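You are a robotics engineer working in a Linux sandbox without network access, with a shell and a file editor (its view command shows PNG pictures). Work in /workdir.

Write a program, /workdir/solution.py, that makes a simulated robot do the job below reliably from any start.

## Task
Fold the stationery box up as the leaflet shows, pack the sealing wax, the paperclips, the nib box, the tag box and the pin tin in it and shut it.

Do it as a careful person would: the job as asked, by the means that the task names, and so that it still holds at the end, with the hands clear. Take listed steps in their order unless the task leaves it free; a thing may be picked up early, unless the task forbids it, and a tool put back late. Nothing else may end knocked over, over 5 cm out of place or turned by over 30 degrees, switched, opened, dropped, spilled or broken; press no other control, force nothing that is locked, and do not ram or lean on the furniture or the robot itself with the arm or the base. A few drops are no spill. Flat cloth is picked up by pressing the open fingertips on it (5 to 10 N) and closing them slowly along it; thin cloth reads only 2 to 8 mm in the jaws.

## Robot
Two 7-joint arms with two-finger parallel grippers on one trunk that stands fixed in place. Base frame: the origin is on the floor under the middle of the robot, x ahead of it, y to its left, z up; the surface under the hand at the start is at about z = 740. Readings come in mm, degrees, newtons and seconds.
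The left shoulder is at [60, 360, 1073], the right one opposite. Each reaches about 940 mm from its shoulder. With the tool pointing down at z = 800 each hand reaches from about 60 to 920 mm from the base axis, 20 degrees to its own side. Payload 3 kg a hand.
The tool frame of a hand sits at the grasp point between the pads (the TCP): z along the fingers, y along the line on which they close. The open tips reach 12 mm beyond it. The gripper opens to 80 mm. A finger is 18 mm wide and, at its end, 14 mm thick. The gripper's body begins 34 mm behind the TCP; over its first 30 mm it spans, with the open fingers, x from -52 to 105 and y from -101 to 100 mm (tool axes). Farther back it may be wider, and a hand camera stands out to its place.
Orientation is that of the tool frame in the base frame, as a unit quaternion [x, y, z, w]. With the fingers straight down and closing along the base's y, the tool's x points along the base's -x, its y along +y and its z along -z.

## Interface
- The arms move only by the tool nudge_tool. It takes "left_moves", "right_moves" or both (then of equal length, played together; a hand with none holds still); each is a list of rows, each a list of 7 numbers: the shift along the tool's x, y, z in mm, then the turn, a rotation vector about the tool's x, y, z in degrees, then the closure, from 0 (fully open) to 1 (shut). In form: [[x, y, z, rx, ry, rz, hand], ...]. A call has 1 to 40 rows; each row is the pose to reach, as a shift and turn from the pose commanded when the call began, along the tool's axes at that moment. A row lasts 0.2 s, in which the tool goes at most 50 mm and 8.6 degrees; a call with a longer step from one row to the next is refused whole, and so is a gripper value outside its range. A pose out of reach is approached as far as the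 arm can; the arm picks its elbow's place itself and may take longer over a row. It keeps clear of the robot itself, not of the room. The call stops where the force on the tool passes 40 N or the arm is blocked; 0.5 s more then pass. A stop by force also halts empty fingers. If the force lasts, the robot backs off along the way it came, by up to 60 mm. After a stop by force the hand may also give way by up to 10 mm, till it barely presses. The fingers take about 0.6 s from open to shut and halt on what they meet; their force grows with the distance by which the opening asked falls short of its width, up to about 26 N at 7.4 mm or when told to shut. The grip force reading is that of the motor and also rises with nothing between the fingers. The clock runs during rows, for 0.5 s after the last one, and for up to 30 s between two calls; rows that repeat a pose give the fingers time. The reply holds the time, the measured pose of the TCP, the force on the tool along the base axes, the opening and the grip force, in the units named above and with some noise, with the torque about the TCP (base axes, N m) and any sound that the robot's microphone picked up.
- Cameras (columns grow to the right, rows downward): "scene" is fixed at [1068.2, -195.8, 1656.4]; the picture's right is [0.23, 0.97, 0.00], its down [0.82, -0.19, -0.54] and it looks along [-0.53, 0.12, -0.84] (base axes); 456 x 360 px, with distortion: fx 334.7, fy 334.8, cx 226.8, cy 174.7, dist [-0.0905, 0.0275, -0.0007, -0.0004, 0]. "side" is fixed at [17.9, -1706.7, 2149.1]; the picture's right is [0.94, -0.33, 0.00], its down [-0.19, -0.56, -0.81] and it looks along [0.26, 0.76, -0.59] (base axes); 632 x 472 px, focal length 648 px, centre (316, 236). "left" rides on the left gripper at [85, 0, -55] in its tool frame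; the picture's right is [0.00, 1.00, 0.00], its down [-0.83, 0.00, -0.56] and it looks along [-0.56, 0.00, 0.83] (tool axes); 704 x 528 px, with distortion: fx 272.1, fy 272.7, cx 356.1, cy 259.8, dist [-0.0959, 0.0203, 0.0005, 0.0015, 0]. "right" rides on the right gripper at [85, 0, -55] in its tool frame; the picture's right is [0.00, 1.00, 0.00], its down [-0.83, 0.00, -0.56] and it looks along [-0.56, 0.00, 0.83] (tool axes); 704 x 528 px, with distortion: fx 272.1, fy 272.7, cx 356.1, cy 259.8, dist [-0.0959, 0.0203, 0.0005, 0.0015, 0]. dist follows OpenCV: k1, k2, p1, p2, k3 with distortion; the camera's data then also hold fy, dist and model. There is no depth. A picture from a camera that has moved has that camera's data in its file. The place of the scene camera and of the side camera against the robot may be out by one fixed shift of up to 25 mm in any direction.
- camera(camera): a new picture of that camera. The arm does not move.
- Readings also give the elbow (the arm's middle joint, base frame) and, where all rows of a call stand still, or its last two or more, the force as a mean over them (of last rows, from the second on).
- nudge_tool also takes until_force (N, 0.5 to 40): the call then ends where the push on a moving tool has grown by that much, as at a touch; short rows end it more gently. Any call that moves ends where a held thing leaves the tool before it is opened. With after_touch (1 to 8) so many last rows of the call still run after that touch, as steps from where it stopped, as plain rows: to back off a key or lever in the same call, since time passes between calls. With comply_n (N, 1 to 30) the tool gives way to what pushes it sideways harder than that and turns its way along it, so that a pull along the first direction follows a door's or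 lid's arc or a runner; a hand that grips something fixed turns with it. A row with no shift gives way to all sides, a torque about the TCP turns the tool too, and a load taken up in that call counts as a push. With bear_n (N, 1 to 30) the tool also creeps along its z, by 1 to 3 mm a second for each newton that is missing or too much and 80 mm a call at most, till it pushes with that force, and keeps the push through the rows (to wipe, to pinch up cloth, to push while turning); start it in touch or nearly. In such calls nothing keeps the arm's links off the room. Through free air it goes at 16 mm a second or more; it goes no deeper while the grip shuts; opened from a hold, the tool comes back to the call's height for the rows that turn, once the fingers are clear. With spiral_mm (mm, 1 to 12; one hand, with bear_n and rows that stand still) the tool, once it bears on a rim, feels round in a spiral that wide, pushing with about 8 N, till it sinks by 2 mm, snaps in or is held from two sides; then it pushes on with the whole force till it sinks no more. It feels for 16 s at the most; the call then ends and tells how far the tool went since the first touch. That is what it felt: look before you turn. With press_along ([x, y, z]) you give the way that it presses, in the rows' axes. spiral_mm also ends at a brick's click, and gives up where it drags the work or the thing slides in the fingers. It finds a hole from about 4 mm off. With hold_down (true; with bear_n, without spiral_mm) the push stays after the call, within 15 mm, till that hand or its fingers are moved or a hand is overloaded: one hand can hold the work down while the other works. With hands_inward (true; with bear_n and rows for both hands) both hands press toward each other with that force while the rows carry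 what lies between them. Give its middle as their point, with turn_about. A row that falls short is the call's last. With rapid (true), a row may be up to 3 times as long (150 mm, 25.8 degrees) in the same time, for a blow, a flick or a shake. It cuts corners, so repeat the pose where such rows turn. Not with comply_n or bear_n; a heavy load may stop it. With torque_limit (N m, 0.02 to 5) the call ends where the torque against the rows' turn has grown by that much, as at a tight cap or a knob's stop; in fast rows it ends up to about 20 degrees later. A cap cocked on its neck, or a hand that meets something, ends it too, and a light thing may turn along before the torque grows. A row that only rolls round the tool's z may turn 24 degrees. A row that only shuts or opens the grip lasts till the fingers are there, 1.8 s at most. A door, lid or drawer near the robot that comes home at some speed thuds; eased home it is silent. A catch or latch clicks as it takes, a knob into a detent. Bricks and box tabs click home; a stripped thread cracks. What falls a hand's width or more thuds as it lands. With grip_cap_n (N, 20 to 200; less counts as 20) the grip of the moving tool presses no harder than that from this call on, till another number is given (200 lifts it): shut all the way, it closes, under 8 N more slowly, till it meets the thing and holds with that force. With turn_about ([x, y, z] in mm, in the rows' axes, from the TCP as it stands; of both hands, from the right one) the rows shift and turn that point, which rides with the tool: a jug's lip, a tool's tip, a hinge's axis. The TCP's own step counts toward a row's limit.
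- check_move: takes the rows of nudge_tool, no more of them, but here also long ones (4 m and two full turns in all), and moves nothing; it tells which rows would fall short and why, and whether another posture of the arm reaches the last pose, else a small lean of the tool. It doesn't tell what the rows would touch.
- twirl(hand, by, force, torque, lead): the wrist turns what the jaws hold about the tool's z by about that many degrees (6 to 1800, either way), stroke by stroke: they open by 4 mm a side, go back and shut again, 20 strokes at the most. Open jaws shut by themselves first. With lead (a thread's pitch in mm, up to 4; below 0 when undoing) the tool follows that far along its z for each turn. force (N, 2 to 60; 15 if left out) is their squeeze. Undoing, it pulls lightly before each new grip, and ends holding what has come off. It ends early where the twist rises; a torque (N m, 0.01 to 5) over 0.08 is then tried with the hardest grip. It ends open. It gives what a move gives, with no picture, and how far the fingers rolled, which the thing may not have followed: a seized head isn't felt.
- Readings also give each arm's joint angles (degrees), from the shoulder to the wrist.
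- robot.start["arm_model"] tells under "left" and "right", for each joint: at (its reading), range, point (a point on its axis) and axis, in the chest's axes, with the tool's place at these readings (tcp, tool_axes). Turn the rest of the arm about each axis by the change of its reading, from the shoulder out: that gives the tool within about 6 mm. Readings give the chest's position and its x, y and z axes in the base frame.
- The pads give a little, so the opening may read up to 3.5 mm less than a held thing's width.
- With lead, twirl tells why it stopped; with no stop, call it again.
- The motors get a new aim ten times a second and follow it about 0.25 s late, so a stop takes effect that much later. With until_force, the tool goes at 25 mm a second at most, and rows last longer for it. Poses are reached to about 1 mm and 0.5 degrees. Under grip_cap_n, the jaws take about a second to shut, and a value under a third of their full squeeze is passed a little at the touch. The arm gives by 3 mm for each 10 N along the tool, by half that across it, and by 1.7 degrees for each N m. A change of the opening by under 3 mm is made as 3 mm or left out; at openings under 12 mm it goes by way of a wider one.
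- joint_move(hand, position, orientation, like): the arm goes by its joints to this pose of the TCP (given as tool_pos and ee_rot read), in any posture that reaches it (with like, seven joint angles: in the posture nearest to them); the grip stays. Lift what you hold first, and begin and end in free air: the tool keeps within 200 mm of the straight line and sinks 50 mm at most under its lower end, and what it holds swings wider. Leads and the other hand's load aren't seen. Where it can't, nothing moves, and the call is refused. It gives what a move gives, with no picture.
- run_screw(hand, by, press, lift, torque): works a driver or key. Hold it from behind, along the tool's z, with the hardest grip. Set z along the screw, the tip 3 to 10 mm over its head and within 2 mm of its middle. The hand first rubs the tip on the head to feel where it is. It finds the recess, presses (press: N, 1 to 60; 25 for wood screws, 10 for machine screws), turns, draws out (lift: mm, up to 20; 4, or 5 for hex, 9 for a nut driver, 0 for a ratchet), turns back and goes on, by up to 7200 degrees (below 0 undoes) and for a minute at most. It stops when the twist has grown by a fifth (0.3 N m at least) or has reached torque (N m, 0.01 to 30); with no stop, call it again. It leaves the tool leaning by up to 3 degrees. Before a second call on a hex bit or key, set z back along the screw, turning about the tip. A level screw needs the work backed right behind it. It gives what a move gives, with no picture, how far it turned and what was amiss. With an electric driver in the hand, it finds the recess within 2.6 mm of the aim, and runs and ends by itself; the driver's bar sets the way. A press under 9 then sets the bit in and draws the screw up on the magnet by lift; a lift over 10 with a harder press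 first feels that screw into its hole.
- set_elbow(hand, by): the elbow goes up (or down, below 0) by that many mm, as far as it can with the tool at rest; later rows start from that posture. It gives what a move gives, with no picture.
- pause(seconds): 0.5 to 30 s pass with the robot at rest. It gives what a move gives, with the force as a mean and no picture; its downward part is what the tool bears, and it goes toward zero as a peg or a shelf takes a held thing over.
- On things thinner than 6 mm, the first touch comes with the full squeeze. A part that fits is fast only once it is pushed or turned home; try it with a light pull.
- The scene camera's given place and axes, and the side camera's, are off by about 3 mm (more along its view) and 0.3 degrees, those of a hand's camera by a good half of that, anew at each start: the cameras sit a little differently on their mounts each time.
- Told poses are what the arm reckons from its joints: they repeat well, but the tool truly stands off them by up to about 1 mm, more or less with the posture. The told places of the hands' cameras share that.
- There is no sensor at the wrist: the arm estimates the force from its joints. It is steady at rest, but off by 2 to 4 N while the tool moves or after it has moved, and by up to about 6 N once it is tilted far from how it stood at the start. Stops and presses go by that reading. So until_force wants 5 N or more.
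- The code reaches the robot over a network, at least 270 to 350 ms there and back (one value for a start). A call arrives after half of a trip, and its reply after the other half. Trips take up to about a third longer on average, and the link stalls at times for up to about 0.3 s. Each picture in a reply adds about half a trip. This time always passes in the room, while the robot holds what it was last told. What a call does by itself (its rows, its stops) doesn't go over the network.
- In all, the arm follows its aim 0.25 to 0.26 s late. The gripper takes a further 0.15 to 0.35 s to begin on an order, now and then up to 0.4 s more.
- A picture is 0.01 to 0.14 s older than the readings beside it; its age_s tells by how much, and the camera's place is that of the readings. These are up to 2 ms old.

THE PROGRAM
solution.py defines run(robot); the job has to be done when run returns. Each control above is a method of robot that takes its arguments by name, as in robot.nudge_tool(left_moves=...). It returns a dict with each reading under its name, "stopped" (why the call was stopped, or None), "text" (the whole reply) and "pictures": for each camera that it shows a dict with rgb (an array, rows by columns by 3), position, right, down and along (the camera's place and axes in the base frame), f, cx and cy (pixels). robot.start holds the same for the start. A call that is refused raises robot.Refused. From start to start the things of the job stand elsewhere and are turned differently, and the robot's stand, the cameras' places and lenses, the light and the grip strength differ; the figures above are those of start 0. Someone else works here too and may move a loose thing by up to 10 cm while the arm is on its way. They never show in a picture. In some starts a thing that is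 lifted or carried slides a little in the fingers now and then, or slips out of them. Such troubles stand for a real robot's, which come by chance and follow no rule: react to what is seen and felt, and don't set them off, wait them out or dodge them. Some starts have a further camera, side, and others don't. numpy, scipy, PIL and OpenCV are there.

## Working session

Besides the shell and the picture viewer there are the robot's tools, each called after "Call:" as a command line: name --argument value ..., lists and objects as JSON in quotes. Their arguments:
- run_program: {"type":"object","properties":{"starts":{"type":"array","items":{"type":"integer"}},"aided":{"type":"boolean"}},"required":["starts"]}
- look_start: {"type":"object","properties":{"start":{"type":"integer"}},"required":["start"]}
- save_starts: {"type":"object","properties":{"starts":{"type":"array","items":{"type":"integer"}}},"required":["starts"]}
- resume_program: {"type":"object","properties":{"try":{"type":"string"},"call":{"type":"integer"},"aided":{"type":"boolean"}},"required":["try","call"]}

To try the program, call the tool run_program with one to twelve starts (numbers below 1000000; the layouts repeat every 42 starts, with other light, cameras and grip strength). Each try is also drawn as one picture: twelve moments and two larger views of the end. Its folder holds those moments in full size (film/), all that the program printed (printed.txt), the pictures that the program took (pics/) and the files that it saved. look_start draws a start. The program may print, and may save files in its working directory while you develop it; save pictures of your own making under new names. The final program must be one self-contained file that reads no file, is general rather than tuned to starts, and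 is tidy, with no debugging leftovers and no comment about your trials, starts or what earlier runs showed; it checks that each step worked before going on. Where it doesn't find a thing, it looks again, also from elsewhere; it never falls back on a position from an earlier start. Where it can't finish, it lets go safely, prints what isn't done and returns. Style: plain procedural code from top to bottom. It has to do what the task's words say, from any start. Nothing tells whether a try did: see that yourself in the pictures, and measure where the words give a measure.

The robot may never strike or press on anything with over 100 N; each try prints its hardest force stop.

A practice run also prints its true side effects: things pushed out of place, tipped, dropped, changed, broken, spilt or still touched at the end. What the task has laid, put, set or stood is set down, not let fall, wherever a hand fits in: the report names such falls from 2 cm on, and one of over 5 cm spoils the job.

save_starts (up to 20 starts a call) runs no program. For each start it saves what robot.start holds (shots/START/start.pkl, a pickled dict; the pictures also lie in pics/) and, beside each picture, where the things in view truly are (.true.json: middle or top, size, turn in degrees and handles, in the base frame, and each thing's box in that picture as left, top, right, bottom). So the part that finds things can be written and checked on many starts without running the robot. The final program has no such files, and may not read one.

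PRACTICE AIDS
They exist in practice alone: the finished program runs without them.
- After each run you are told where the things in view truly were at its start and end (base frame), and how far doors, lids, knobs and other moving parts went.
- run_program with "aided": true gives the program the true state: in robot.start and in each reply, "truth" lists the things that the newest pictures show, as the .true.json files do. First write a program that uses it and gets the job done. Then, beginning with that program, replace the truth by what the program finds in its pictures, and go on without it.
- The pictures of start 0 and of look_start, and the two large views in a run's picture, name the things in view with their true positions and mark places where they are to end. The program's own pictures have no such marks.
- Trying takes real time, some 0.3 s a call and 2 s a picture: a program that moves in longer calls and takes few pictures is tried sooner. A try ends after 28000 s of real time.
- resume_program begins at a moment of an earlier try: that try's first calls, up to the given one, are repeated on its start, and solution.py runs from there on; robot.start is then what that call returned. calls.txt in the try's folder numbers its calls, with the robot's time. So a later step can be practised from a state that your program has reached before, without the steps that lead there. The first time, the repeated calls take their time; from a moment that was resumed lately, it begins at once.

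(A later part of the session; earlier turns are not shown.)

```bash
cd /workdir && cat src/30_motion.py src/40_things.py
```

```text
# ------------------------------------------------------------------ motion

TIP = vec(0, 0, 12)
GRIP_FORCE = 25
HOME_POSTURE = vec(5, -4, 10, 133, 0, 51, 15)


def attitude(camera, toward=EX, lean=0):
    """Tool axes with the fingers down and the camera on one side, the hand leaning over."""
    return turn(np.cross(UP, toward), lean) @ np.column_stack([camera, np.cross(camera, UP), -UP])


def corner(axes, direction, width=0):
    """The corner of the fingertips that lies farthest in a direction."""
    corners = [vec(x, y * (14 + width / 2), 12) for x in (-9, 9) for y in (-1, 1)]
    return max(corners, key=lambda point: direction @ axes @ point)


def touching(point, axes, width=0, part=TIP):
    """The pose that puts a part of the fingers at a point of the box frame."""
    origin, box_axes = frame_of(job.box)
    return Pose(origin + box_axes @ (point - axes @ part), box_axes @ axes, width)


def standing(point, axes, width):
    """The pose that stands the fingertips on the flat card around a point."""
    lowest = (axes @ (corner(axes, -UP, width) - TIP))[2]
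    return touching(point + (CARD - lowest) * UP, axes, width)


def raised(pose, by):
    return pose._replace(position=pose.position + by * UP)


def above(pose, height):
    return raised(pose, max(0, TABLE + height - pose.position[2]))


def hand_at(end):
    """The hand on whose side an end of the box lies."""
    return 'left' if (frame_of(job.box)[1] @ end)[1] > 0 else 'right'


def near_side():
    return -EX * np.sign(frame_of(job.box)[1][0, 0])


def measured(hand):
    return Pose(vec(*job.reply[hand + '_tool_pos']),
                Rotation.from_quat(job.reply[hand + '_ee_rot']).as_matrix(),
                job.reply[hand + '_grip_width'])


def sync(*hands):
    """Takes the measured poses as the commanded ones; the hands must be free of load."""
    for hand in hands:
        job.aim[hand] = measured(hand)._replace(width=job.aim[hand].width)


def poses_along(hand, path, step):
    """Poses about a step apart along the path. Quick moves ease into each of its poses.

    In a half turn the camera goes round the outside, as the wrist cannot turn it inward.
    """
    poses, start = [], job.aim[hand]
    for end in path:
        way = end.position - start.position
        twist = Rotation.from_matrix(end.axes @ start.axes.T).as_rotvec(degrees=True)
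        halfway = turn(twist, 0.5) @ start.axes
        if np.linalg.norm(twist) > 120 and SIDE_OF[hand] * halfway[1, 0] < -0.5:
            twist -= 360 * unit(twist)
        count = int(max(np.linalg.norm(way) / step, np.linalg.norm(twist) / min(step, 8))) + 1
        paces = [1] * count
        if step >= 15 and np.linalg.norm(way) > 5:
            paces[-1:] = 0.55, 0.27, 0.13, 0.05
        poses += [Pose(start.position + part * way, turn(twist, part) @ start.axes, end.width)
                  for part in np.cumsum(paces) / count]
        start = end
    return poses


def row_to(pose, start):
    shift = start.axes.T @ (pose.position - start.position)
    twist = Rotation.from_matrix(start.axes.T @ pose.axes).as_rotvec(degrees=True)
    return [float(value) for value in (*shift, *twist, max(1 - pose.width / 80, 0))]


def move_both(paths, step=44, rest=0, **options):
    """Moves the hands along their paths; returns whether a touch that was felt for ended it."""
    tracks = {hand: poses_along(hand, path, step) for hand, path in paths.items()}
    count = max(map(len, tracks.values())) + rest
    for first in range(0, count, 40):
        part = {hand: (poses + count * poses[-1:])[first:min(first + 40, count)]
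                for hand, poses in tracks.items()}
        rows = {hand + '_moves': [row_to(pose, job.aim[hand]) for pose in poses]
                for hand, poses in part.items()}
        job.reply = job.robot.nudge_tool(**rows, **options)
        job.aim.update({hand: poses[-1] for hand, poses in part.items()})
        job.clicks += job.reply['text'].count('click')
        why = job.reply['stopped'] or ('out of reach' if 'out of reach' in job.reply['text'] else '')
        if why:
            sync(*paths)
            if 'as much as was asked' in why:
                return True
            wait(1)
            raise Trouble(why)
    return False


def move(hand, *path, **options):
    return move_both({hand: path}, **options)


def set_width(hand, width):
    """Opens or shuts the fingers, going on if springy card ends the call early."""
    for _ in range(3):
        try:
            move(hand, job.aim[hand]._replace(width=width), rest=3)
            return measured(hand).width
        except Trouble:
            continue
    raise Trouble('the fingers are blocked')


def wait(seconds):
    job.reply = job.robot.pause(seconds=seconds)


def press(hand, pose, force):
    """Sets the fingertips down gently and leaves them pressing with about that force."""
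    move(hand, raised(pose, 4), step=30, rest=1)
    sync(hand)
    unloaded, depth = job.reply[hand + '_force'][2], force / 2.5
    for _ in range(3):
        move(hand, raised(pose, -depth), step=1.5, rest=1)
        missing = force - (job.reply[hand + '_force'][2] - unloaded)
        if abs(missing) < 3:
            break
        depth += np.clip(missing / 2.4, -4, 4)
    if abs(measured(hand).position[2] - pose.position[2]) > 4:
        raise Trouble('the fingers did not land on the card')


def lower(hand, pose):
    """Comes down to the pose, feeling for what is in the way; tells how far it stayed over it."""
    move(hand, raised(pose, 5), step=5, until_force=11)
    move(hand, pose, step=2, until_force=11)
    return job.aim[hand].position[2] - pose.position[2]


def let_go(hand):
    set_width(hand, measured(hand).width + 7)
    move(hand, raised(job.aim[hand], 30), step=8)


def release(hand):
    """Lets go of the card, or sets a thing down on what lies under it, if the hand holds either."""
    if job.aim[hand].width == 0 and measured(hand).width > 1.5:
        if measured(hand).width > 14:
            lower(hand, raised(job.aim[hand], TABLE + 16 - job.aim[hand].position[2]))
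        let_go(hand)


def other(hand):
    return 'left' if hand == 'right' else 'right'


def home_of(hand, clear_of=None):
    """A pose from which the camera overlooks the work, out of the way of the other hand's pose."""
    side = SIDE_OF[hand]
    out = max(230, side * clear_of.position[1] + 350) if clear_of else 230
    return Pose(vec(540, side * out, TABLE + 265), attitude(-EX), 80)


def passing_height(start, end):
    """A height at which the fingers, and a thing in them, pass over the box on this way."""
    corners = np.vstack(solids_of('box', job.box))
    gaps = np.linalg.norm((corners[:, None] - np.linspace(start, end, 20))[..., :2], axis=2)
    return corners[gaps.min(axis=1) < 125, 2].max(initial=TABLE + 20) - TABLE + 35


def go_home():
    """Empties the hands and lifts them clear to their homes; a hand far out comes in last."""
    for hand in SIDE_OF:
        release(hand)
    top = np.vstack(solids_of('box', job.box))[:, 2].max() - TABLE
    for rise in (max(130, top + 35), 230, 265):
        high = {hand: above(job.aim[hand], rise) for hand in SIDE_OF}
        try:
            move_both({hand: [pose] if abs(pose.position[1]) > 300 else [pose, home_of(hand)]
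                       for hand, pose in high.items()})
            move_both({hand: [home_of(hand)] for hand in SIDE_OF})
            break
        except Trouble:
            continue
    else:
        raise Trouble('the hands cannot get clear')
    for hand in SIDE_OF:
        if np.abs(job.reply[hand + '_joint angles'] - HOME_POSTURE).max() > 25:
            job.reply = job.robot.joint_move(
                hand=hand, position=home_of(hand).position.tolist(), like=HOME_POSTURE.tolist(),
                orientation=Rotation.from_matrix(home_of(hand).axes).as_quat().tolist())
    sync(*SIDE_OF)


def hover(poses):
    """Brings the hands over their poses and makes sure that the box is still under them."""
    move_both({hand: [above(pose, 100)] for hand, pose in poses.items()})
    sync(*poses)
    before = frame_of(job.box)[0]
    look()
    if np.linalg.norm(frame_of(job.box)[0] - before) > 15:
        raise Trouble('the box has moved')


# ---------------------------------------------------- things and the table

EASY_REACH = 770
TRAVEL_HEIGHT = 220


def from_shoulder(hand, points):
    return (points - vec(60, 360 * SIDE_OF[hand], 0)) * vec(1, 1, 0)


def survey(ahead=0):
    """Views of the whole table from three poses of each hand."""
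    views = []
    for x, y, z, outward in ((480, 250, 350, False), (600, 260, 300, True), (520, 230, 265, False)):
        move_both({hand: [Pose(vec(x + ahead, 60 + side * y, TABLE + z),
                               attitude(side * EY if outward else -EX), 80)]
                   for hand, side in SIDE_OF.items()}, rest=1)
        views += [take_view(hand) for hand in SIDE_OF]
    return views


def find_everything():
    for ahead in (0, -60, 30):
        views = survey(ahead)
        try:
            find_blank(views)
        except Trouble as trouble:
            print(f'Looking again: {trouble}.')
            continue
        find_table(views)
        find_things(views, THINGS)
        if len(job.things) == len(THINGS):
            return
    raise Trouble('the blank or one of the things cannot be found')


def look_from_home(expected=None):
    """Measures the box and the loose things, from further poses if one is not in view."""
    go_home()
    missing = find_things(look(expected), [name for name in THINGS if name not in job.packed])
    if missing:
        missing = find_things(survey(), missing)
        go_home()
    if missing:
        raise Trouble(f'the {missing[0]} cannot be found')


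def look_down(hand, name):
    """Measures, from two poses over the hand's place, how the thing and its neighbours lie."""
    spot, views = job.aim[hand].position, []
    for shift in (45, -45):
        position = vec(spot[0] + 40, spot[1] + SIDE_OF[hand] * shift, TABLE + TRAVEL_HEIGHT)
        position[0] -= max(np.linalg.norm(from_shoulder(hand, position)) - EASY_REACH + 20, 0)
        pose = Pose(position, attitude(-EX), 80)
        move_both({hand: [above(job.aim[hand], TRAVEL_HEIGHT), pose],
                   other(hand): [home_of(other(hand), pose)]}, rest=1)
        views.append(take_view(hand))
    if abs(in_box(spot)[:2]).max() < 130:
        measure_box(views + [take_view(other(hand))])
    find_things(views, [neighbour for neighbour, state in job.things.items()
                        if np.linalg.norm((frame_of(state)[0] - spot)[:2]) < 130])
    if find_things(views, [name], tumbled=True):
        look_from_home()


def others_than(name):
    return [solids_of(neighbour, state)[0] for neighbour, state in job.things.items()
            if neighbour != name]


def obstacles_to(name):
    """The other things and the panels that stand up."""
    return [ConvexHull(solid) for solid in others_than(name) + solids_of('box', job.box)
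            if solid[:, 2].max() > TABLE + 9]


def room_for_hand(pose, obstacles):
    """How far the hand keeps from the obstacles as it comes straight down to the pose."""
    return room_between([np.vstack([solid, solid + 150 * UP]) for solid in hand_solids(pose)], obstacles)


def reaching(hand, point, camera):
    """Tool axes for a point on the table: upright, or leaning back if the point is far off."""
    reach = from_shoulder(hand, point)
    inward = -camera @ unit(reach)
    lean = max(np.linalg.norm(reach) - EASY_REACH, 0) / 3.3 / max(abs(inward), 0.1)
    return attitude(camera, camera, np.sign(inward) * min(lean, 22 if inward > 0 else 32))


def best_grip(hand, name, ways):
    """The best grip on a thing, with the fingers closing along one of those of its axes."""
    middle, thing_axes = frame_of(job.things[name])
    corners, obstacles = solids_of(name, job.things[name])[0], obstacles_to(name)
    if name == 'pin tin':
        cameras, shares = [turn(UP, angle) @ EX for angle in range(0, 360, 10)], [0]
    else:
        cameras = [sign * unit(np.cross(UP, thing_axes[:, way])) for way in ways for sign in (1, -1)
                   if abs(thing_axes[2, way]) < 0.8]
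        shares = [0, 0.5, -0.5]
    grips = [Grip(-np.inf, -np.inf, 0, None)]
    for camera, share, spare in product(cameras, shares, (14, 7)):
        axes = reaching(hand, middle, camera)
        size, span = np.ptp(corners @ axes[:, 1]), np.ptp(corners @ camera)
        comfort = camera @ unit(vec(-1, SIDE_OF[hand], 0))
        if comfort < -0.26 or size > 66:
            continue
        tips = middle + share * (span - 28) * camera + (9 * abs(axes[2, 0]) - 5) * UP
        pose = Pose(tips - axes @ TIP, axes, size + spare)
        room = room_for_hand(pose, obstacles)
        headroom = at_points(job.to_obstacle, np.vstack(hand_solids(pose))).min()
        score = (20 * min(room, 2) + 5 * min(room, 8) + min(headroom, 30) + 10 * comfort + 3 * spare
                 - 60 * abs(axes[2, 0]) - 50 * abs(share) - size / 4 - 40 * abs(thing_axes[2] @ (
                     np.round(thing_axes.T @ axes[:, 1]))))
        grips.append(Grip(score, room, size, pose))
    return max(grips, key=lambda grip: grip.score)


def is_level(name):
    return abs(frame_of(job.things[name])[1][2, 2]) > 0.99


def come_over(hand, pose):
    move_both({hand: [above(job.aim[hand], TRAVEL_HEIGHT), above(pose, TRAVEL_HEIGHT)],
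               other(hand): [home_of(other(hand), pose)]})


def pick(hand, name, ways):
    """Comes down over the thing, looking at it on the way, and grips it."""
    grip = best_grip(hand, name, ways)
    come_over(hand, grip.pose._replace(width=80))
    for height in (55, 40):
        sync(hand)
        state = fit_thing([take_view(hand)], name, [job.things[name]])
        if not state or np.linalg.norm(frame_of(state)[0] - frame_of(job.things[name])[0]) > 12:
            raise Trouble(f'the {name} has moved')
        job.things[name] = state
        grip = best_grip(hand, name, ways)
        move(hand, raised(grip.pose, height))
    if lower(hand, grip.pose) > 5:
        raise Trouble(f'a finger met something beside the {name}')
    if abs(set_width(hand, 0) + 1 - grip.size) > (4 if is_level(name) else grip.size - 14):
        set_width(hand, grip.pose.width)
        raise Trouble(f'the {name} is not square in the fingers')


def carry(hand, *path):
    move_both({hand: path, other(hand): [home_of(other(hand), path[-1])]}, step=36)
    sync(hand)
    check_load(hand)


def check_load(hand):
    if measured(hand).width < 14:
        raise Trouble('a thing has slipped from the fingers')


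def put_aside(hand, name, busy):
    """Carries the thing low over the table to the nearest free place within easy reach."""
    radius = np.hypot(*THINGS[name][:2]) / 2
    reach = np.linalg.norm(from_shoulder(hand, GRID), axis=2)
    lacking = np.max([radius + 12 - distance_to(busy), radius + 20 - job.to_edge,
                      radius + 30 - distance_to(footprint(others_than(name))),
                      130 - job.to_obstacle, 380 - reach, reach + 40 - EASY_REACH,
                      150 - SIDE_OF[hand] * GRID[..., 1], np.zeros(reach.shape)], axis=0)
    way = np.linalg.norm(GRID - frame_of(job.things[name])[0], axis=2)
    place = GRID.reshape(-1, 3)[np.argmin(50 * lacking + way)] + THINGS[name][2] / 2 * UP
    pick(hand, name, (0, 1, 2))
    start = job.aim[hand]
    end = start._replace(position=start.position + place - frame_of(job.things[name])[0])
    hanging = 0 if is_level(name) else 35
    height = passing_height(start.position, end.position) + hanging
    carry(hand, above(raised(start, 10), height), above(end, height), raised(end, 20 + hanging))
    lower(hand, end)
    let_go(hand)


def shove(hand, name):
    """Slides the thing under the fingertips to where it has more room, or tips it off its edge."""
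    middle, axes = frame_of(job.things[name])
    corners, obstacles = solids_of(name, job.things[name])[0], obstacles_to(name)

    def gain(way):
        room = sum(min(room_between([corners + by * way], obstacles), 25) for by in (8, 16, 28))
        return room + 30 * abs(way @ axes[:, 2]) + 0.1 * at_points(job.to_edge, corners + 28 * way).min()

    way = max((turn(UP, angle) @ EX for angle in range(0, 360, 15)), key=gain)
    top = vec(*middle[:2], corners[:, 2].max()) + TIP - 5 * way
    pose = max((Pose(top, attitude(camera), 0) for camera in (-EX, SIDE_OF[hand] * EY)),
               key=lambda pose: room_for_hand(pose, obstacles))
    come_over(hand, pose)
    move(hand, raised(pose, 35))
    lower(hand, raised(pose, middle[2] - corners[:, 2].max()))
    pressing = raised(job.aim[hand], -2.5)
    move(hand, pressing, pressing._replace(position=pressing.position + 35 * way), step=3,
         until_force=22)


def handle(hand, name, busy, packing=None):
    """Packs the thing, puts it aside or shoves it, whichever can be done; then looks at it."""
    middle, axes = frame_of(job.things[name])
    on_its_edge = abs(axes[2, 2]) < 0.3 and abs(in_box(middle)[:2]).max() > SIDE_X
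    job.packed.discard(name)
    try:
        if packing:
            packing()
        elif best_grip(hand, name, (0, 1, 2)).room > -1 and not on_its_edge:
            put_aside(hand, name, busy)
        else:
            shove(hand, name)
    except Trouble as trouble:
        print(f'Trying again: {trouble}.')
        release(hand)
    look_down(hand, name)


def room_for_folding(state):
    """The cells that the card and the hands take up while a blank in that place is folded."""
    flat = {key: state[key] for key in BOX_STEPS}
    lanes = [in_base(flat, [x * near_side() + y * EY for x, y in product(*spans)])
             for spans in (((-45, 45), (-310, 365)), ((45, 190), (-175, 365)))]
    return footprint(lanes) | (distance_to(footprint(solids_of('box', flat))) < 35)


def make_room(busy):
    """Puts aside the things that lie in the busy cells."""
    for _ in range(16):
        names = [name for name, state in job.things.items()
                 if (footprint(solids_of(name, state)) & busy).any()]
        if not names:
            return
        name = max(names, key=lambda name: abs(job.things[name]['y']))
        handle('left' if job.things[name]['y'] > 0 else 'right', name, busy)
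    raise Trouble('there is no room to fold the box')
```

```bash
cd /workdir && cat src/45_blank.py src/50_fold.py src/60_pack.py src/90_run.py
```

```text
# -------------------------------------------------------- placing the blank

DRAG_POINTS = np.array([(0., -65., 0.), (0., 210., 0.)])


def working_place():
    """Where the blank lies square between the arms, well on the table and in the open."""
    def cost(state):
        support = at_points(job.to_edge, in_base(
            state, [(x, y, 0) for x in (-SIDE_X, SIDE_X) for y in (-180, 300)])).min()
        room = job.to_obstacle[footprint(solids_of('box', state))].min()
        return (abs(state['x'] - 570) + 5 * abs(state['yaw'] - square) + 10 * max(25 - support, 0)
                + 1.5 * max(55 - support, 0) * (state['x'] < 630) + 3 * max(80 - room, 0))

    square = 180 * round(job.box['yaw'] / 180)
    return min(({'x': x, 'y': -70 * cos_sin(square)[0], 'yaw': square + askew}
                for x in range(500, 700, 10) for askew in range(-8, 9, 2)), key=cost)


def strokes_to(goal):
    """Drags that take the blank to the goal, and the cells that it sweeps on the way.

    While one of the two drag points is moved, the other trails after it.
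    """
    state, strokes, solids = job.box, [], []
    for _ in range(8):
        ends = in_base(state, DRAG_POINTS)
        ways = in_base(goal, DRAG_POINTS) - ends
        lengths = np.linalg.norm(ways, axis=1)
        if lengths.max() < 10:
            break
        pulling = ways @ unit(ends[1] - ends[0]) * (-1, 1)
        end = np.argmax(lengths + 0.4 * pulling - 1000 * (at_points(job.to_edge, ends) < 30))
        way = ways[end] * min(1, 170 / lengths[end])
        for _ in range(10):
            ends = in_base(state, DRAG_POINTS)
            ends[end] += way / 10
            along = unit(ends[1] - ends[0])
            x, y, _ = ends[end] - DRAG_POINTS[end][1] * along
            state = {'x': x, 'y': y, 'yaw': np.degrees(np.arctan2(-along[0], along[1]))}
            solids += solids_of('box', state)
        strokes.append((DRAG_POINTS[end], way, state))
    return strokes, footprint(solids)


def drag(point, way, outcome):
    """Drags a point of the blank under a lightly pressing fingertip, allowing for its slip."""
    hand = hand_at(point)
    stance = point, attitude(near_side(), unit(near_side() + unit(point)), 15), 0
    hover({hand: standing(*stance), other(hand): home_of(other(hand), standing(*stance))})
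    press(hand, standing(*stance), 8)
    move(hand, job.aim[hand]._replace(position=job.aim[hand].position + 1.12 * way), step=9, rest=1)
    job.box = outcome


def place_blank():
    goal = working_place()
    for _ in range(14):
        make_room(room_for_folding(goal) | (distance_to(strokes_to(goal)[1]) < 15))
        strokes, _ = strokes_to(goal)
        if not strokes:
            return
        try:
            drag(*strokes[0])
        except Trouble as trouble:
            print(f'Trying again: {trouble}.')
        look_from_home()
    raise Trouble('the blank does not slide into place')


# ----------------------------------------------------------------- folding

SETTING_TIME = 5.5
HEEL, TOE = vec(-9, 0, 12), vec(9, 0, 12)

# A finger's way behind the rising lid: back wall's angle, lid's angle, distance along the lid.
LID_WAY = ((14, 1, 160), (20, 2, 144), (30, 8, 140), (45, 12, 135), (60, 15, 130), (75, 20, 130),
           (88, 24, 135))


def on_arc(hinge, out, axes, radius, angle):
    """The pose with the leading corner of the fingertips on an arc about a hinge."""
    cos, sin = cos_sin(angle)
    return touching(hinge + radius * (cos * out + sin * UP), axes, part=corner(axes, -out - UP))


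def reach_edge(hand, hinge, out, axes, length):
    pose = on_arc(hinge, out, axes, length + 6, 0)
    move(hand, raised(pose, 8), step=20, rest=1)
    sync(hand)
    move(hand, pose, step=3, rest=1)


def lift_edge(hand, hinge, out, axes, length, angle):
    """Pushes a fingertip's corner into the edge of a flat panel and lifts the panel by it."""
    reach_edge(hand, hinge, out, axes, length)
    move(hand, on_arc(hinge - 8 * out, out, axes, length, 0), step=3, rest=1)
    move(hand, *(on_arc(hinge - np.interp(a, (34, 60), (8, 4.5)) * out, out, axes, length, a)
                 for a in np.linspace(0, angle, angle // 5 + 2)), step=6, rest=1)
    move(hand, on_arc(hinge, out, axes, length + 12, angle), step=10)


def fold_up(panel, hand, hinge, out, axes, length, angle, stance):
    """Bends a flat panel up and over to the angle while the other hand holds the card down."""
    holder = other(hand)
    hover({holder: standing(*stance), hand: on_arc(hinge, out, axes, length + 6, 0)})
    press(holder, standing(*stance), 23)
    lift_edge(hand, hinge, out, axes, length, 34)
    look({panel: max(job.box.get(panel, 0), 10)})
    reach_edge(hand, hinge, out, axes, length)
    arc = [on_arc(hinge, out, axes, length - np.interp(a, (60, 110), (6, 8)), a)
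           for a in np.linspace(2, angle, angle // 6 + 1)]
    move(hand, arc[0], step=3)
    move(hand, *arc[1:], step=7)
    wait(SETTING_TIME)
    move(hand, *(on_arc(hinge, out, axes, length - 8, a) for a in (130, 110, 90)),
         on_arc(hinge, out, axes, length + 12, 35), step=14)


def fold_side(out):
    if out @ near_side() > 0:
        lean, stance = 18, (-25 * out + 70 * EY, attitude(-out), 80)
    else:
        lean, stance = 15, (-45 * out + 45 * EY, attitude(EY, EY, 20), 80)
    fold_up(panel_name('side', out), hand_at(-EY), SIDE_X * out - 66 * EY, out,
            attitude(near_side(), -EY, lean), SIDE_LENGTH, 158, stance)
    job.box.update({panel_name(kind, out): -19 for kind in ('front ear', 'back ear')})


def fold_wing(out):
    if out @ near_side() > 0:
        lean, stance = 18, (-20 * out + 120 * EY, attitude(-out), 80)
    else:
        lean, stance = 15, (-50 * out + 155 * EY, attitude(-EY, -EY, 20), 80)
    fold_up(panel_name('wing', out), hand_at(EY), WING_X * out + 254 * EY, out,
            attitude(near_side(), EY, lean), WING_LENGTH, 158, stance)


def fold_flap():
    """Leaves the flap short of square, so that it will press on the front wall and hold the lid."""
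    fold_up('flap', hand_at(EY), FLAP_Y * EY, EY, attitude(EY, near_side(), 12), FLAP_LENGTH, 134,
            (155 * EY, attitude(-EY, -EY, 12), 80))


def on_ear(out, end, angle):
    """The pose that pushes on the outer face of an ear standing at that angle."""
    axes = attitude(near_side(), unit(3 * out + 10 * end), 21)
    up, inward = (turn(np.cross(UP, out), 5) @ way for way in (UP, -out))
    cos, sin = cos_sin(angle)
    radius = np.interp(angle, (0, 89, 90, 140), (48, 44, 26, 30))
    point = (SIDE_X * out + EAR_Y * end + CARD / 2 * UP + 16 * up
             + radius * (sin * inward + cos * end) + CARD / 2 * (sin * end - cos * inward))
    return touching(point, axes, part=corner(axes, UP - end + (-out if angle < 90 else out)))


def fold_ears(kind, end):
    hand, holder = hand_at(end), hand_at(-end)
    stance = -155 * end, attitude(-end, -end, 15), 72
    hover({holder: standing(*stance), hand: on_ear(near_side(), end, -40)})
    press(holder, standing(*stance), 16)
    for out in (near_side(), -near_side()):
        path = [on_ear(out, end, angle) for angle in range(-40, 151, 10)]
        move(hand, above(path[0], 85), path[0])
        move(hand, *path, step=10)
        wait(SETTING_TIME)
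        move(hand, *path[-2:8:-2], raised(path[8], 55), step=14)


def on_inner_wall(front, bend, radius):
    """A point on the outer face of the inner wall, which is bent that far from the front wall."""
    def way(angle):
        return turn(-EX, angle) @ -EY

    return (-WALL_Y * EY + CARD / 2 * UP + WALL_LENGTH * way(front)
            + ROLL_WIDTH * way(front + min(88, bend - 12))
            + radius * way(front + bend) + CARD / 2 * way(front + bend - 90))


def square_sides(hand):
    """Pushes both sides upright again, so that the front wall can roll over their ears."""
    axes = attitude(-EY, -EY, 15)
    for out in (-near_side(), near_side()):
        outside, upright = (touching(x * out + vec(0, -62, 36), axes,
                                     part=corner(axes, -out) * vec(0, 1, 1)) for x in (118, 98))
        move(hand, above(outside, 95), outside)
        move(hand, upright, step=3, rest=3)
        move(hand, outside, above(outside, 95), step=14)


def raise_front_wall():
    """Lifts the inner wall's edge, then pushes the front wall up and the inner wall over the ears."""
    hand, holder = hand_at(-EY), hand_at(EY)
    stance = 50 * EY, attitude(EY, EY, 12), 80
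    edge = -131 * EY, -EY, attitude(-EY, near_side(), 12), 51.5
    hover({holder: standing(*stance), hand: on_arc(*edge, 0)})
    press(holder, standing(*stance), 20)
    square_sides(hand)
    move(hand, above(on_arc(*edge, 0), 80))
    lift_edge(hand, *edge, 60)
    look({'roll': 18})
    leaning = attitude(-EY, -EY, 22)
    move(hand, touching(vec(0, -192, 50), leaning, part=HEEL),
         touching(vec(0, -188, 12), leaning, part=HEEL))
    move(hand, *(touching(on_inner_wall(front, bend, radius), attitude(-EY, -EY, lean),
                          part=HEEL if bend < 100 else TOE)
                 for front, bend, radius, lean in (
                     (0, 25, 34, 22), (5, 42, 31, 22), (20, 48, 31, 22), (45, 48, 31, 22),
                     (70, 50, 32, 22), (82, 55, 33, 22), (84, 70, 36, 22), (84, 85, 40, 20),
                     (84, 96, 44, 15), (84, 110, 27, 10), (84, 125, 27, 10), (84, 140, 27, 10))),
         step=4)
    wait(2)
    axes = attitude(-EY, -EY, 10)
    move(hand, *(touching(on_inner_wall(80, bend, 30), axes, part=TOE) for bend in (130, 100, 60)),
         touching(vec(0, -70, 110), axes), step=10)


def lock_inner_wall():
    """Straddles the front wall, squeezes the inner wall down and rocks it till its tabs click."""
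    hand, holder = hand_at(-EY), hand_at(EY)
    stance = 105 * EY, attitude(EY, EY, 15), 30
    axes = attitude(near_side())

    def straddling(front, bend, radius, width):
        inner_finger = vec(0, axes[1, 1] * (width / 2 + 14 * (bend <= 92)), 12)
        return touching(on_inner_wall(front, bend, radius), axes, width, inner_finger)

    hover({holder: standing(*stance), hand: above(straddling(52, 60, 43, 60), 125)})
    press(holder, standing(*stance), 16)
    job.clicks = 0
    try:
        move(hand, straddling(52, 60, 43, 60), step=15)
        move(hand, straddling(55, 85, 43, 60), straddling(70, 88, 43, 60),
             straddling(88, 92, 44, 60), step=5)
        for bend, radius, width in ((110, 33, 55), (130, 35, 45), (150, 38, 32)):
            move(hand, straddling(88, bend, radius, width), step=5)
        move(hand, touching(vec(0, -72, 16), axes, 22), step=3)
        move(hand, touching(vec(0, -75, 16), axes), step=2, rest=8)
        for lean in (9, 12, 14):
            for angle in (lean, -3):
                move(hand, touching(vec(0, -76, 16), attitude(near_side(), -EY, angle)), step=1, rest=3)
            if job.clicks >= 2:
                break
    finally:
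        set_width(hand, 28 if job.clicks else 80)
        if not job.clicks:
            move(hand, touching(vec(0, -55, 30), axes, 80), step=5)


def on_lid(back, lid, radius, inside=-CARD / 2):
    """A point that far along the lid and that far inside it, with its hinges at these angles."""
    return (WALL_Y * EY + CARD / 2 * UP + turn(EX, back) @ (WALL_LENGTH * EY)
            + turn(EX, back + lid) @ vec(0, radius, inside))


def behind_lid(back, lid, radius):
    return touching(on_lid(back, lid, radius), attitude(EY, EY, 22), part=HEEL)


def on_side_wall():
    return touching(SIDE_X * near_side() + vec(0, -46, 33), attitude(-EY, -EY, 30), 24)


def pinch(hand, pose):
    move(hand, raised(pose, 35), step=30)
    move(hand, pose, step=8)
    if not 1.5 < set_width(hand, 0) < 6:
        raise Trouble('the fingers missed the card')


def lift_lid(hand):
    """Lifts the lid off the table by a wing, so that a finger can get behind it."""
    def on_wing(back, lid, lean, inside=24, width=0):
        return touching(WING_X * near_side() + on_lid(back, lid, 110, inside),
                        attitude(EY, EY, lean), width, vec(0, 0, 2))

    move(hand, above(on_wing(0, 0, 12, width=32), 100))
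    pinch(hand, on_wing(0, 0, 12, width=32))
    move(hand, on_wing(5, 8, 5), on_wing(15, 15, -3), on_wing(28, 18, -10), on_wing(40, 18, -15),
         step=8)
    wait(4)
    move(hand, on_wing(24, 10, -8), step=8)
    set_width(hand, 32)
    move(hand, on_wing(24, 10, -8, 70, 32), above(on_wing(24, 10, -8, 70, 32), 190),
         above(behind_lid(6, 0, 168), 190))


def raise_back_wall():
    hand, holder = hand_at(EY), hand_at(-EY)
    hover({holder: on_side_wall(), hand: above(behind_lid(6, 0, 168), over_the_box())})
    pinch(holder, on_side_wall())
    if job.box.get('back', 0) < 12:
        lift_lid(hand)
    move(hand, behind_lid(6, 0, 168))
    move(hand, *(behind_lid(*place) for place in LID_WAY), step=8, rest=3)
    move(hand, *(behind_lid(*place) for place in LID_WAY[:0:-1]), step=14)
    set_width(holder, 24)


def fold(action, angles, *arguments):
    """Repeats a folding step till the cameras find its panels at the angles."""
    for _ in range(4):
        make_room(room_for_folding(job.box))
        try:
            action(*arguments)
        except Trouble as trouble:
            print(f'Trying again: {trouble}.')
        look_from_home(angles)
        wrong = [panel for panel, angle in angles.items() if abs(job.box[panel] - angle) > 12]
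        if not wrong:
            return
    raise Trouble(f"the {wrong[0].rstrip('+-')} panel does not stay folded")


def fold_box():
    far_then_near = -near_side(), near_side()
    for out in far_then_near:
        fold(fold_side, {panel_name('side', out): 88}, out)
    for kind, end in (('front ear', -EY), ('back ear', EY)):
        fold(fold_ears, {kind + '+': 88, kind + '-': 88}, kind, end)
    fold(raise_front_wall, {'front': 51, 'roll': 55, 'inner': 17})
    fold(lock_inner_wall, {'front': 90, 'roll': 80, 'inner': 99})
    for out in far_then_near:
        fold(fold_wing, {panel_name('wing', out): 91}, out)
    fold(fold_flap, {'flap': 78})
    fold(raise_back_wall, {'back': 42, 'lid': 6})


# ---------------------------------------------------- packing and shutting

# In the order of packing: the thing's axis along which it is gripped, how far beyond the middle
# of the box it goes, and its y in the front row and in the back row.
PLACES = {
    'tag box': (1, 45, (-25, 29)),
    'pin tin': (1, 43, (-38, 42)),
    'sealing wax': (1, -37, (0, 4)),
    'nib box': (0, -36, (-43, 47)),
    'paperclips': (0, -34, (-41, 45)),
}


def toward_lid(name):
    return in_box(frame_of(job.things[name])[0])[1]


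def packing_plan():
    """The place for each thing. Things from behind the lid go in the front row."""
    rows = {}
    for pair in (('tag box', 'pin tin'), ('nib box', 'paperclips')):
        rows.update(zip(sorted(pair, key=toward_lid), (1, 0)))
    rows['sealing wax'] = rows['nib box']
    return {name: -x * near_side() + ys[rows[name]] * EY + (CARD + THINGS[name][2] / 2) * UP
            for name, (_, x, ys) in PLACES.items()}


def can_pack(hand, name):
    grip = best_grip(hand, name, PLACES[name][:1])
    return is_level(name) and grip.room > -1 and grip.pose.axes[2, 2] < -0.999


def pack(hand, name, place):
    """Brings the thing in over the hand's own end of the box and sets it down on the floor."""
    own_end = EY if hand == hand_at(EY) else -EY
    axes = frame_of(job.box)[1] @ attitude(near_side() if name == 'sealing wax' else own_end)
    obstacles = obstacles_to(name)
    pick(hand, name, PLACES[name][:1])
    start = job.aim[hand]
    load = (solids_of(name, job.things[name])[0] - start.position) @ start.axes @ axes.T
    positions = [in_base(job.box, place + by * EY) - load.mean(axis=0) for by in (0, -2, 2, -4, 4)]
    end = Pose(max(positions, key=lambda at: min(room_between([at + load], obstacles), 3.5)), axes, 0)
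    path = [above(end, 84)]
    if abs(in_box(start.position)[:2]).max() > SIDE_X:
        path.insert(0, end._replace(position=in_base(job.box, place * EX + 145 * own_end)))
    height = passing_height(start.position, path[0].position)
    carry(hand, above(start, height), above(path[0], height), path[-1])
    if lower(hand, end) > 15:
        raise Trouble(f'the {name} does not go down into its place')
    check_load(hand)
    let_go(hand)
    job.packed.add(name)


def is_packed(name, place):
    """Whether the thing was set down and lies at its place, clear of where wings and flap go."""
    corners = in_box(solids_of(name, job.things[name])[0])
    return (name in job.packed and is_level(name) and abs(corners.mean(axis=0) - place).max() < 7.5
            and abs(corners[:, 0]).max() < 89 and corners[:, 1].min() > -68)


def pack_things():
    plan = packing_plan()
    for _ in range(24):
        left = [name for name, place in plan.items() if not is_packed(name, place)]
        if not left:
            return
        inside = [name for name in left if abs(toward_lid(name)) < WALL_Y]
        name = max(inside, key=lambda name: job.things[name]['z']) if inside else left[0]
        hand = hand_at((toward_lid(name) - WALL_Y) * EY)
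        handle(hand, name, room_for_folding(job.box),
               can_pack(hand, name) and partial(pack, hand, name, plan[name]))
    raise Trouble(f'the {left[0]} is not in its place in the box')


def on_flap(lid, flap, radius):
    """The pose that pushes on the flap's outer face while the back wall stands upright."""
    point = on_lid(90, lid, LID_LENGTH, 0) + turn(EX, 90 + lid + flap) @ vec(0, radius, -CARD / 2)
    return touching(point, attitude(-EY, -EY, 28), part=HEEL)


def shut_lid():
    """One hand brings the lid over and presses it shut; the other tucks the flap in."""
    hand, helper = hand_at(EY), hand_at(-EY)
    hover({helper: on_side_wall(), hand: behind_lid(*LID_WAY[0])})
    pinch(helper, on_side_wall())
    move(hand, behind_lid(*LID_WAY[1]))
    move(hand, *(behind_lid(*place) for place in LID_WAY[2:]), behind_lid(90, 40, 135), step=9)
    set_width(helper, 24)
    waiting = touching(vec(0, -150, 85), attitude(-EY, -EY, 28))
    clear = job.aim[helper].position - 35 * job.aim[helper].axes[:, 2]
    move(helper, job.aim[helper]._replace(position=clear), waiting, step=20)
    move(hand, behind_lid(90, 55, 125), behind_lid(90, 65, 108), behind_lid(90, 71, 95), step=5)
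    look({'back': 90, 'lid': 70})
    move_both({hand: [behind_lid(90, 71, 95)], helper: [on_flap(71, 55, 28)]}, step=12)
    move(helper, on_flap(71, 90, 24), on_flap(71, 110, 24), step=3)
    move_both({hand: [behind_lid(90, lid, 95) for lid in range(72, 80)],
               helper: [on_flap(lid, 181 - lid, 24) for lid in range(72, 80)]}, step=4, rest=1)
    move(helper, touching(vec(0, -100, 66), attitude(-EY, -EY, 28)), step=5)
    move_both({hand: [behind_lid(90, lid, 95) for lid in (84, 88, 91, 94.5)]}, step=2.5)
    wait(SETTING_TIME)
    move(hand, raised(job.aim[hand], 20), step=4)


def shut_box():
    look_from_home()
    for _ in range(4):
        try:
            shut_lid()
        except Trouble as trouble:
            print(f'Trying again: {trouble}.')
        job.box.update(back=60, lid=30)
        go_home()
        wait(3)
        look({'back': 88, 'lid': 90})
        if job.box['back'] + job.box['lid'] > 172:
            return
    raise Trouble('the lid does not stay shut')


# ------------------------------------------------------------------ the job

def begin(robot):
    job.robot, job.reply = robot, robot.start
    job.aim = {hand: measured(hand) for hand in SIDE_OF}
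    job.table_tint, job.mount, job.things, job.packed, job.clicks = {}, {}, {}, set(), 0
    job.box = dict.fromkeys(BOX_STEPS, 0)
    move_both({hand: [job.aim[hand]] for hand in SIDE_OF}, grip_cap_n=GRIP_FORCE)


def run(robot):
    begin(robot)
    stages = [('finding the things', find_everything), ('placing the blank', place_blank),
              ('folding the box', fold_box), ('packing it', pack_things), ('shutting it', shut_box)]
    for number, (_, stage) in enumerate(stages):
        try:
            stage()
        except (Trouble, robot.Refused) as trouble:
            undone = ', '.join(what for what, _ in stages[number:])
            print(f'Stopped, because {trouble}. Not done: {undone}.')
            go_home()
            return
    print('The box is folded, packed and shut.')
```

```bash
cd /workdir && cat dev.py build.py tl.py m_pack.py ed.py brief.sh errs.sh last.sh; ls runs | tail -30
```

```text
# ======================= practice-only hooks
import pickle, base64, time, sys, traceback
np.set_printoptions(suppress=True,linewidth=200,formatter={'float_kind':lambda x:f'{x:.1f}'})
D=SimpleNamespace(thing={},n=0,truth={},fresh={},looks=[],states={},pics=[],taken=0)
def print(*a):
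    with open('log.txt','a') as f: f.write(' '.join(map(str,a))+'\n')
KNOWN={'stops so far'}|{h+k for h in SIDE_OF for k in('_tool_pos','_ee_rot','_force','_still pressing with','_mean force','_moment','_grip_width','_grip_force','_joint angles','_elbow'," joints allow a turn about the tool's z of")}|{'t','chest position','chest axes'}
NAMES={'left side':'side-','right side':'side+','left front ear':'front ear-','right front ear':'front ear+','left back ear':'back ear-','right back ear':'back ear+','front wall':'front','wall top':'roll','inner wall':'inner','back wall':'back','lid':'lid','lid flap':'flap','left lid wing':'wing-','right lid wing':'wing+'}
def short(k): return {'front ear+':'fe+','front ear-':'fe-','back ear+':'be+','back ear-':'be-'}.get(k,k)
def fmt(s): return ' '.join(f'{short(k)}={v:.0f}' if k not in('x','y','yaw','z') else f'{v:.1f}' for k,v in s.items())
def true_state(tr):
    tr={t['name'].replace('stationery box ',''):t for t in tr.values()}; s={}
    if 'stationery box' in tr:
        c=np.array(tr['stationery box']['centre'][:2]); P={'back wall':(0,81.5),'front wall':(0,-81.5),'left side':(-96.5,0),'right side':(96.5,0)}
        a=np.array([(0,0)]+[P[n] for n in P if n in tr],float); b=np.array([c]+[tr[n]['pivot'][:2] for n in P if n in tr],float); a0=a-a.mean(0);b0=b-b.mean(0)
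        yaw=np.degrees(np.arctan2((a0[:,0]*b0[:,1]-a0[:,1]*b0[:,0]).sum(),(a0*b0).sum())) if len(a)>2 else tr['stationery box']['yaw']
        c=b.mean(0)-turn(UP,yaw)[:2,:2]@a.mean(0); s={'x':c[0],'y':c[1],'yaw':yaw}
        if tr['stationery box']['tilt']: s['tilt']=tr['stationery box']['tilt']
    s.update({NAMES[n]:tr[n]['now'] for n in NAMES if n in tr}); return s
class Proxy:
    def __init__(s,r): s.r=r; s.start=r.start; s.Refused=r.Refused; s.last={}
    def __getattr__(s,name):
        def call(**k):
            r=getattr(s.r,name)(**k); D.n+=1
            tr={t['name']:t for t in r.get('truth') or []}; D.truth.update(tr)
            if name=='camera': D.fresh.update(tr); D.pics.append(D.taken); D.taken+=1; return r
            if name=='check_move': return r
            D.fresh=dict(tr); D.pics=[]
            fr=[f for f in traceback.extract_stack()[:-1] if f.name not in('move','move_both','call','<genexpr>')][-2:]
            line=f"  {D.n} {r['t']:.0f}s {'>'.join(f.name for f in fr)}"
            for h in SIDE_OF:
                f=np.array(r[h+'_force'])
                if (h+'_moves' in k or name=='pause' or np.linalg.norm(f)>32) and hasattr(job,'box'):
                    o,A=frame_of(job.box); R=Rotation.from_quat(r[h+'_ee_rot']).as_matrix()
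                    line+=f" |{h[0]} {A.T@(r[h+'_tool_pos']+12*R[:,2]-o)} F{np.round(A.T@f).astype(int)}"+(f" w{r[h+'_grip_width']:.0f}" if r[h+'_grip_width']>1 else '')+(f" g{r[h+'_grip_force']:.0f}" if fr[-1].name=='set_width' else '')
            st=true_state(tr); ch={k_:v for k_,v in st.items() if abs(v-s.last.get(k_,0))>=1.5}
            if {'x','y','yaw'}&set(ch): ch={**{k_:st[k_] for k_ in('x','y','yaw')},**ch}
            s.last.update(ch); print(line,'|',fmt(ch))
            for n in THINGS:
                if n not in tr: continue
                c=np.array(tr[n]['centre']); h=min(SIDE_OF,key=lambda h:np.linalg.norm(c-r[h+'_tool_pos'])); R=Rotation.from_quat(r[h+'_ee_rot']).as_matrix()
                held=np.linalg.norm(c-r[h+'_tool_pos'])<40 and r[h+'_grip_force']>8 and r[h+'_grip_width']>10
                now=np.array([*(R.T@(c-r[h+'_tool_pos']) if held else c-[0,0,TABLE]),tr[n]['tilt']]); was=D.thing.get(n)
                if was and was[0]==held and abs(now-was[1]).max()<2.5: continue
                if was: print('   ~' if was[0]==held else '   =',D.n,n,'held' if held else 'free',now,*(['was',was[1]] if was[0]==held else []))
                D.thing[n]=held,now
            extra=[l for l in r['text'].split('\n') if l.split(':')[0] not in KNOWN]
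            if extra: print('   !',D.n,[e[:230] for e in extra])
            return r
        return call
def wrap(name):
    def deco(f):
        g=globals()[name]; globals()[name]=lambda *a,**k:f(g,*a,**k)
    return deco
def keep(kind,**k):
    D.looks.append(dict(kind=kind,n=D.n,pics=list(D.pics),truth=dict(D.fresh),tint=job.table_tint,mount=job.mount,**k)); pickle.dump(D.looks,open('looks.pkl','wb'))
@wrap('measure_box')
def _(g,views,expected=None,*a):
    before=dict(job.box); st=true_state(D.fresh); t=time.process_time()
    keep('box',before=before,expected=expected,true=st)
    try: r=g(views,expected,*a)
    except Trouble as e:
        print('LOOK failed',e); r=None
        if not USE_TRUTH: raise
    keys=['x','y','yaw',*(expected or {})]
    err={k:(job.box[k]-st[k]+180)%360-180 for k in keys if k in st and k in job.box}
    print(f"LOOK {D.n} {fmt({k:job.box.get(k,0) for k in keys})}"+(f" ERR {fmt(err)}" if err else ''),f'{time.process_time()-t:.1f}s')
    if USE_TRUTH: job.box={**job.box,**(expected or {}),**{k:v for k,v in st.items() if k!='tilt' and(abs(v)>3 or k in job.box)}}
    return r
@wrap('find_things')
def _(g,views,names,tumbled=False):
    keep('things',names=list(names),box=dict(job.box),things=dict(job.things),tumbled=tumbled)
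    old={n:dict(s) for n,s in job.things.items()}; t0=time.process_time(); r=g(views,names,tumbled); o=[]
    for n in names:
        if n in r: o.append(n+' MISSING'); continue
        s=job.things[n]; t=D.fresh.get(n); c,A=frame_of(s); tilt=np.degrees(np.arccos(min(abs(A[2,2]),1)))
        e=t and np.array([*(c-t['centre']),tilt-min(t['tilt'],180-t['tilt'])])
        if tumbled or n not in old or np.hypot(s['x']-old[n]['x'],s['y']-old[n]['y'])>6 or (t and abs(e).max()>4): o.append(f"{n} {in_box(c)} yaw{(s['yaw']-job.box['yaw'])%180:.0f} tilt{tilt:.0f}"+(f' err{e}' if t else ''))
    if o: print('SEEN' if tumbled else 'THINGS',D.n,'; '.join(o),f'{time.process_time()-t0:.1f}s')
    return r
@wrap('look_down')
def _(g,*a,**k):
    r=g(*a,**k); mark('down'); return r
for _n in ('pack','put_aside','shove'):
    @wrap(_n)
    def _(g,hand,name,*a,_n=_n):
        print('DO',D.n,_n,hand,name,in_box(frame_of(job.things[name])[0])); return g(hand,name,*a)
def mark(tag):
    print('MARK',D.n,f"{job.reply['t']:.0f}s",tag,*[np.round(job.reply[h+'_joint angles']).astype(int)[[0,2,4]] for h in SIDE_OF])
    D.states[D.n]={k:(np.float16(v) if isinstance(v,np.ndarray) and v.size>1000 and v.dtype!=bool else v) for k,v in vars(job).items() if k not in('robot','reply','aim')}
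    D.states[D.n]['aim']={h:tuple(p) for h,p in job.aim.items()}
    D.states[D.n]=pickle.loads(pickle.dumps(D.states[D.n]))
    pickle.dump(D.states,open('states.pkl','wb'))
@wrap('look_from_home')
def _(g,*a,**k):
    r=g(*a,**k); mark([f.name for f in traceback.extract_stack()][-3]); return r
_run=run
def run(robot):
    try:
        if RESUME is None and 'main' not in globals(): return _run(Proxy(robot))
        p=Proxy(robot)
        if RESUME:
            import zlib
            D.n,st=pickle.loads(zlib.decompress(base64.b64decode(RESUME)))
            if 'left_tool_pos' not in p.start: p.start=p.pause(seconds=.5)
            for n_,s_ in st['things'].items(): s_['z']=max(s_['z'],THINGS[n_][2]/2)
        begin(p)
        if RESUME:
            vars(job).update({k:(np.float64(v) if isinstance(v,np.ndarray) and v.dtype==np.float16 else v) for k,v in st.items()}); job.aim={h:Pose(*v) for h,v in job.aim.items()}
        main()
    except Exception: print(traceback.format_exc())
#!/usr/bin/env python3
"""build.py [final] [truth] [main=file] [from=run:call]"""
import sys,glob,pickle,base64,zlib
a=dict((x.split('=')+[1])[:2] for x in sys.argv[1:])
s=''.join(open(f).read() for f in sorted(glob.glob('/workdir/src/*.py')))
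if 'final' not in a:
    s+=open('/workdir/dev.py').read()+f"USE_TRUTH={'truth' in a}\n"; r=None
    if 'from' in a:
        d,n=a['from'].split(':'); st=pickle.load(open(glob.glob(f'/workdir/runs/{d}*')[0]+'/states.pkl','rb'))
        r=base64.b64encode(zlib.compress(pickle.dumps((int(n),st[int(n)]))))
    s+=f'RESUME={r!r}\n'
    if 'main' in a: s+=open(a['main']).read()
compile(s,'s','exec'); open('/workdir/solution.py','w').write(s)
"""replays the box looks of runs offline"""
import time,sys,re
from data import *
exec(''.join(open(f).read() for f in sorted(glob.glob('src/*.py'))))
def short(k): return {'front ear+':'fe+','front ear-':'fe-','back ear+':'be+','back ear-':'be-'}.get(k,k)
def fmt(s): return ' '.join(f'{short(k)}={v:.0f}' if k not in('x','y','yaw','z') else f'{v:.1f}' for k,v in s.items())
def looks(pattern,kind='box'):
    for d in sorted(glob.glob('runs/'+pattern)):
        fs=sorted([f for f in hand_pics(d) if '/000' not in f],key=lambda f:int(f.split('/')[-1].split('_')[0]))
        for L in pickle.load(open(d+'/looks.pkl','rb')):
            if L['kind']!=kind: continue
            job.table_tint=L['tint']; job.mount=L['mount']; L['files']=[fs[k] for k in L['pics']]; L['dir']=d
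            yield L
def width_at(d,n,hand):
    w=80
    for l in open(d+'/log.txt'):
        m=re.match(r'  (\d+) \d+s',l)
        if m and int(m[1])>n: break
        m=m and re.search(r'\|'+hand[0]+r' \[[^]]*\] F\[[^]]*\]( w(\d+))?',l)
        if m: w=float(m[2] or 0)
    return w
MOUNT=np.array([[0,1,0],[-.829,0,-.559],[-.559,0,.829]])
def pose_of(c,w):
    A=np.array([c[k] for k in('right','down','along')]).T@MOUNT; return Pose(c['position']-A@[84,-.8,-55],A,w)
def view_of(L,f):
    h=f.split('_')[-1][:-4]; c=pic(f); v=make_view(h,c,pose_of(c,width_at(L['dir'],L['n'],h))); v.pose=pose_of(c,width_at(L['dir'],L['n'],h)); return v
def views_of(L): return [view_of(L,f) for f in L['files']]
def mosaic(ims,name='pics/m11.png',n=2,scale=1):
    ims=[cv2.resize(i,None,fx=scale,fy=scale,interpolation=cv2.INTER_AREA) for i in ims]; ims+=[0*ims[0]]*(-len(ims)%n); cv2.imwrite(name,np.vstack([np.hstack(ims[i:i+n]) for i in range(0,len(ims),n)]))
def draw(L,views,name,state):
    o=[]
    for f,v in zip(L['files'],views):
        c=pic(f); im=cv2.undistort(c['rgb'],v.lens,c['dist'])[...,::-1].copy()
        seen,parts=parts_in_front(v,solids_of(name,state))
        for p in parts: cv2.polylines(im,[cv2.convexHull(np.int32(pixels_of(v,p@seen).round()))],True,(255,0,255))
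        cv2.drawContours(im,cv2.findContours(np.uint8(~v.clear),1,1)[0],-1,(0,255,255))
        o.append(im)
    return o

PAINT={'table':(120,120,0),'box':(60,130,190),'sealing wax':(0,0,255),'paperclips':(0,255,0),'nib box':(0,255,255),'tag box':(255,0,0),'pin tin':(255,0,255)}
def painted(v):
    im=np.full(v.shape+(3,),255,np.uint8); im[~v.clear]=90
    for n,m in v.colours.items(): im[m]=PAINT[n]
    return im
def tstate(t,name): return dict(x=t['centre'][0],y=t['centre'][1],z=t['centre'][2]-TABLE,yaw=t['yaw'],pitch=0,bank=0)
np.set_printoptions(suppress=True,linewidth=200,formatter={'float_kind':lambda x:f'{x:.1f}'})
if __name__=='__main__':
    only=list(map(int,sys.argv[2:])); ims=[]
    for L in looks(sys.argv[1]):
        if only and L['n'] not in only: continue
        job.box=dict(L['before']); views=views_of(L); t=time.time()
        try: measure_box(views,L['expected'])
        except Trouble as e: print(e)
        st=L['true']; keys=['x','y','yaw',*(L['expected'] or {})]
        ev=[abs((job.box.get(k,0)-st[k]+180)%360-180)/{'x':1.5,'y':1.5,'yaw':.8}.get(k,6) for k in keys if k in st]
        if only or max(ev+[0])>1: print(L['dir'][5:],L['n'],len(views),fmt({k:job.box.get(k,0) for k in keys[3:]}),'ERR',fmt({k:(job.box.get(k,0)-st[k]+180)%360-180 for k in keys if k in st}),f'{time.time()-t:.1f}s')
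        if only: ims+=draw(L,views,'box',job.box)
    if ims:
        ims+=[0*ims[0]]*(len(ims)%2); cv2.imwrite('pics/m11.png',np.vstack([np.hstack(ims[i:i+2]) for i in range(0,len(ims),2)]))
def main():
    look_from_home(); pack_things(); shut_box()
def sub(p,a,b,new):
    p='/workdir/'+p; s=open(p).read(); i=s.index(a); j=s.index(b,i) if b else len(s); open(p,'w').write(s[:i]+new+s[j:])
def rep(p,a,b):
    p='/workdir/'+p; s=open(p).read(); assert s.count(a)==1,(p,a,s.count(a)); open(p,'w').write(s.replace(a,b))
M,V,MO,T,B,F,P,R=['src/'+n+'.py' for n in '10_model 20_vision 30_motion 40_things 45_blank 50_fold 60_pack 90_run'.split()]
#!/bin/bash
for d in $(ls -d /workdir/runs/* | sort -V | tail -${1:-1}); do echo "## $d"; grep -E "${2:-^   [!~]|MARK|Trying|Stopped|Error|Refused|HELD|MISSING|folded,|failed}" $d/log.txt | sed -e 's/approached as far as the arm can//' -e 's/; the commanded pose.*//' -e 's/ \[[-0-9 ]*\] \[[-0-9 ]*\]$//' | cut -c1-170 | awk '/^MARK/{printf "%s:%s ",$2,substr($4,1,5);m=1;next}{if(m)print "";m=0;print}'; echo; done
#!/bin/bash
# large LOOK errors of runs matching pattern
python3 - "$@" <<'E'
import sys,glob,re
for d in sorted(glob.glob('/workdir/runs/'+sys.argv[1])):
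    for l in open(d+'/log.txt'):
        if l.startswith('LOOK'):
            if 'ERR' in l:
                e=l.split('ERR')[1].split()[:-1]; v=[abs(float(x.split('=')[-1])) for x in e]
                if max(v[:2])>1.8 or v[2]>1 or (v[3:] and max(v[3:])>6): print(d[-7:],l.strip())
            else: print(d[-7:],l.strip())
E
#!/bin/bash
for d in $(ls -d /workdir/runs/* | sort -V | tail -${1:-1}); do echo $d; cat $d/log.txt; done
072_start103
072_start106
072_start107
072_start112
072_start122
072_start124
072_start85
072_start87
072_start91
072_start99
073_start0
074_start0
074_start18
075_start10
076_start0
077_start0
077_start1
077_start22
077_start38
078_start2
078_start3
078_start4
078_start5
078_start6
078_start7
078_start8
078_start9
079_start8
080_start2
081_start38
```

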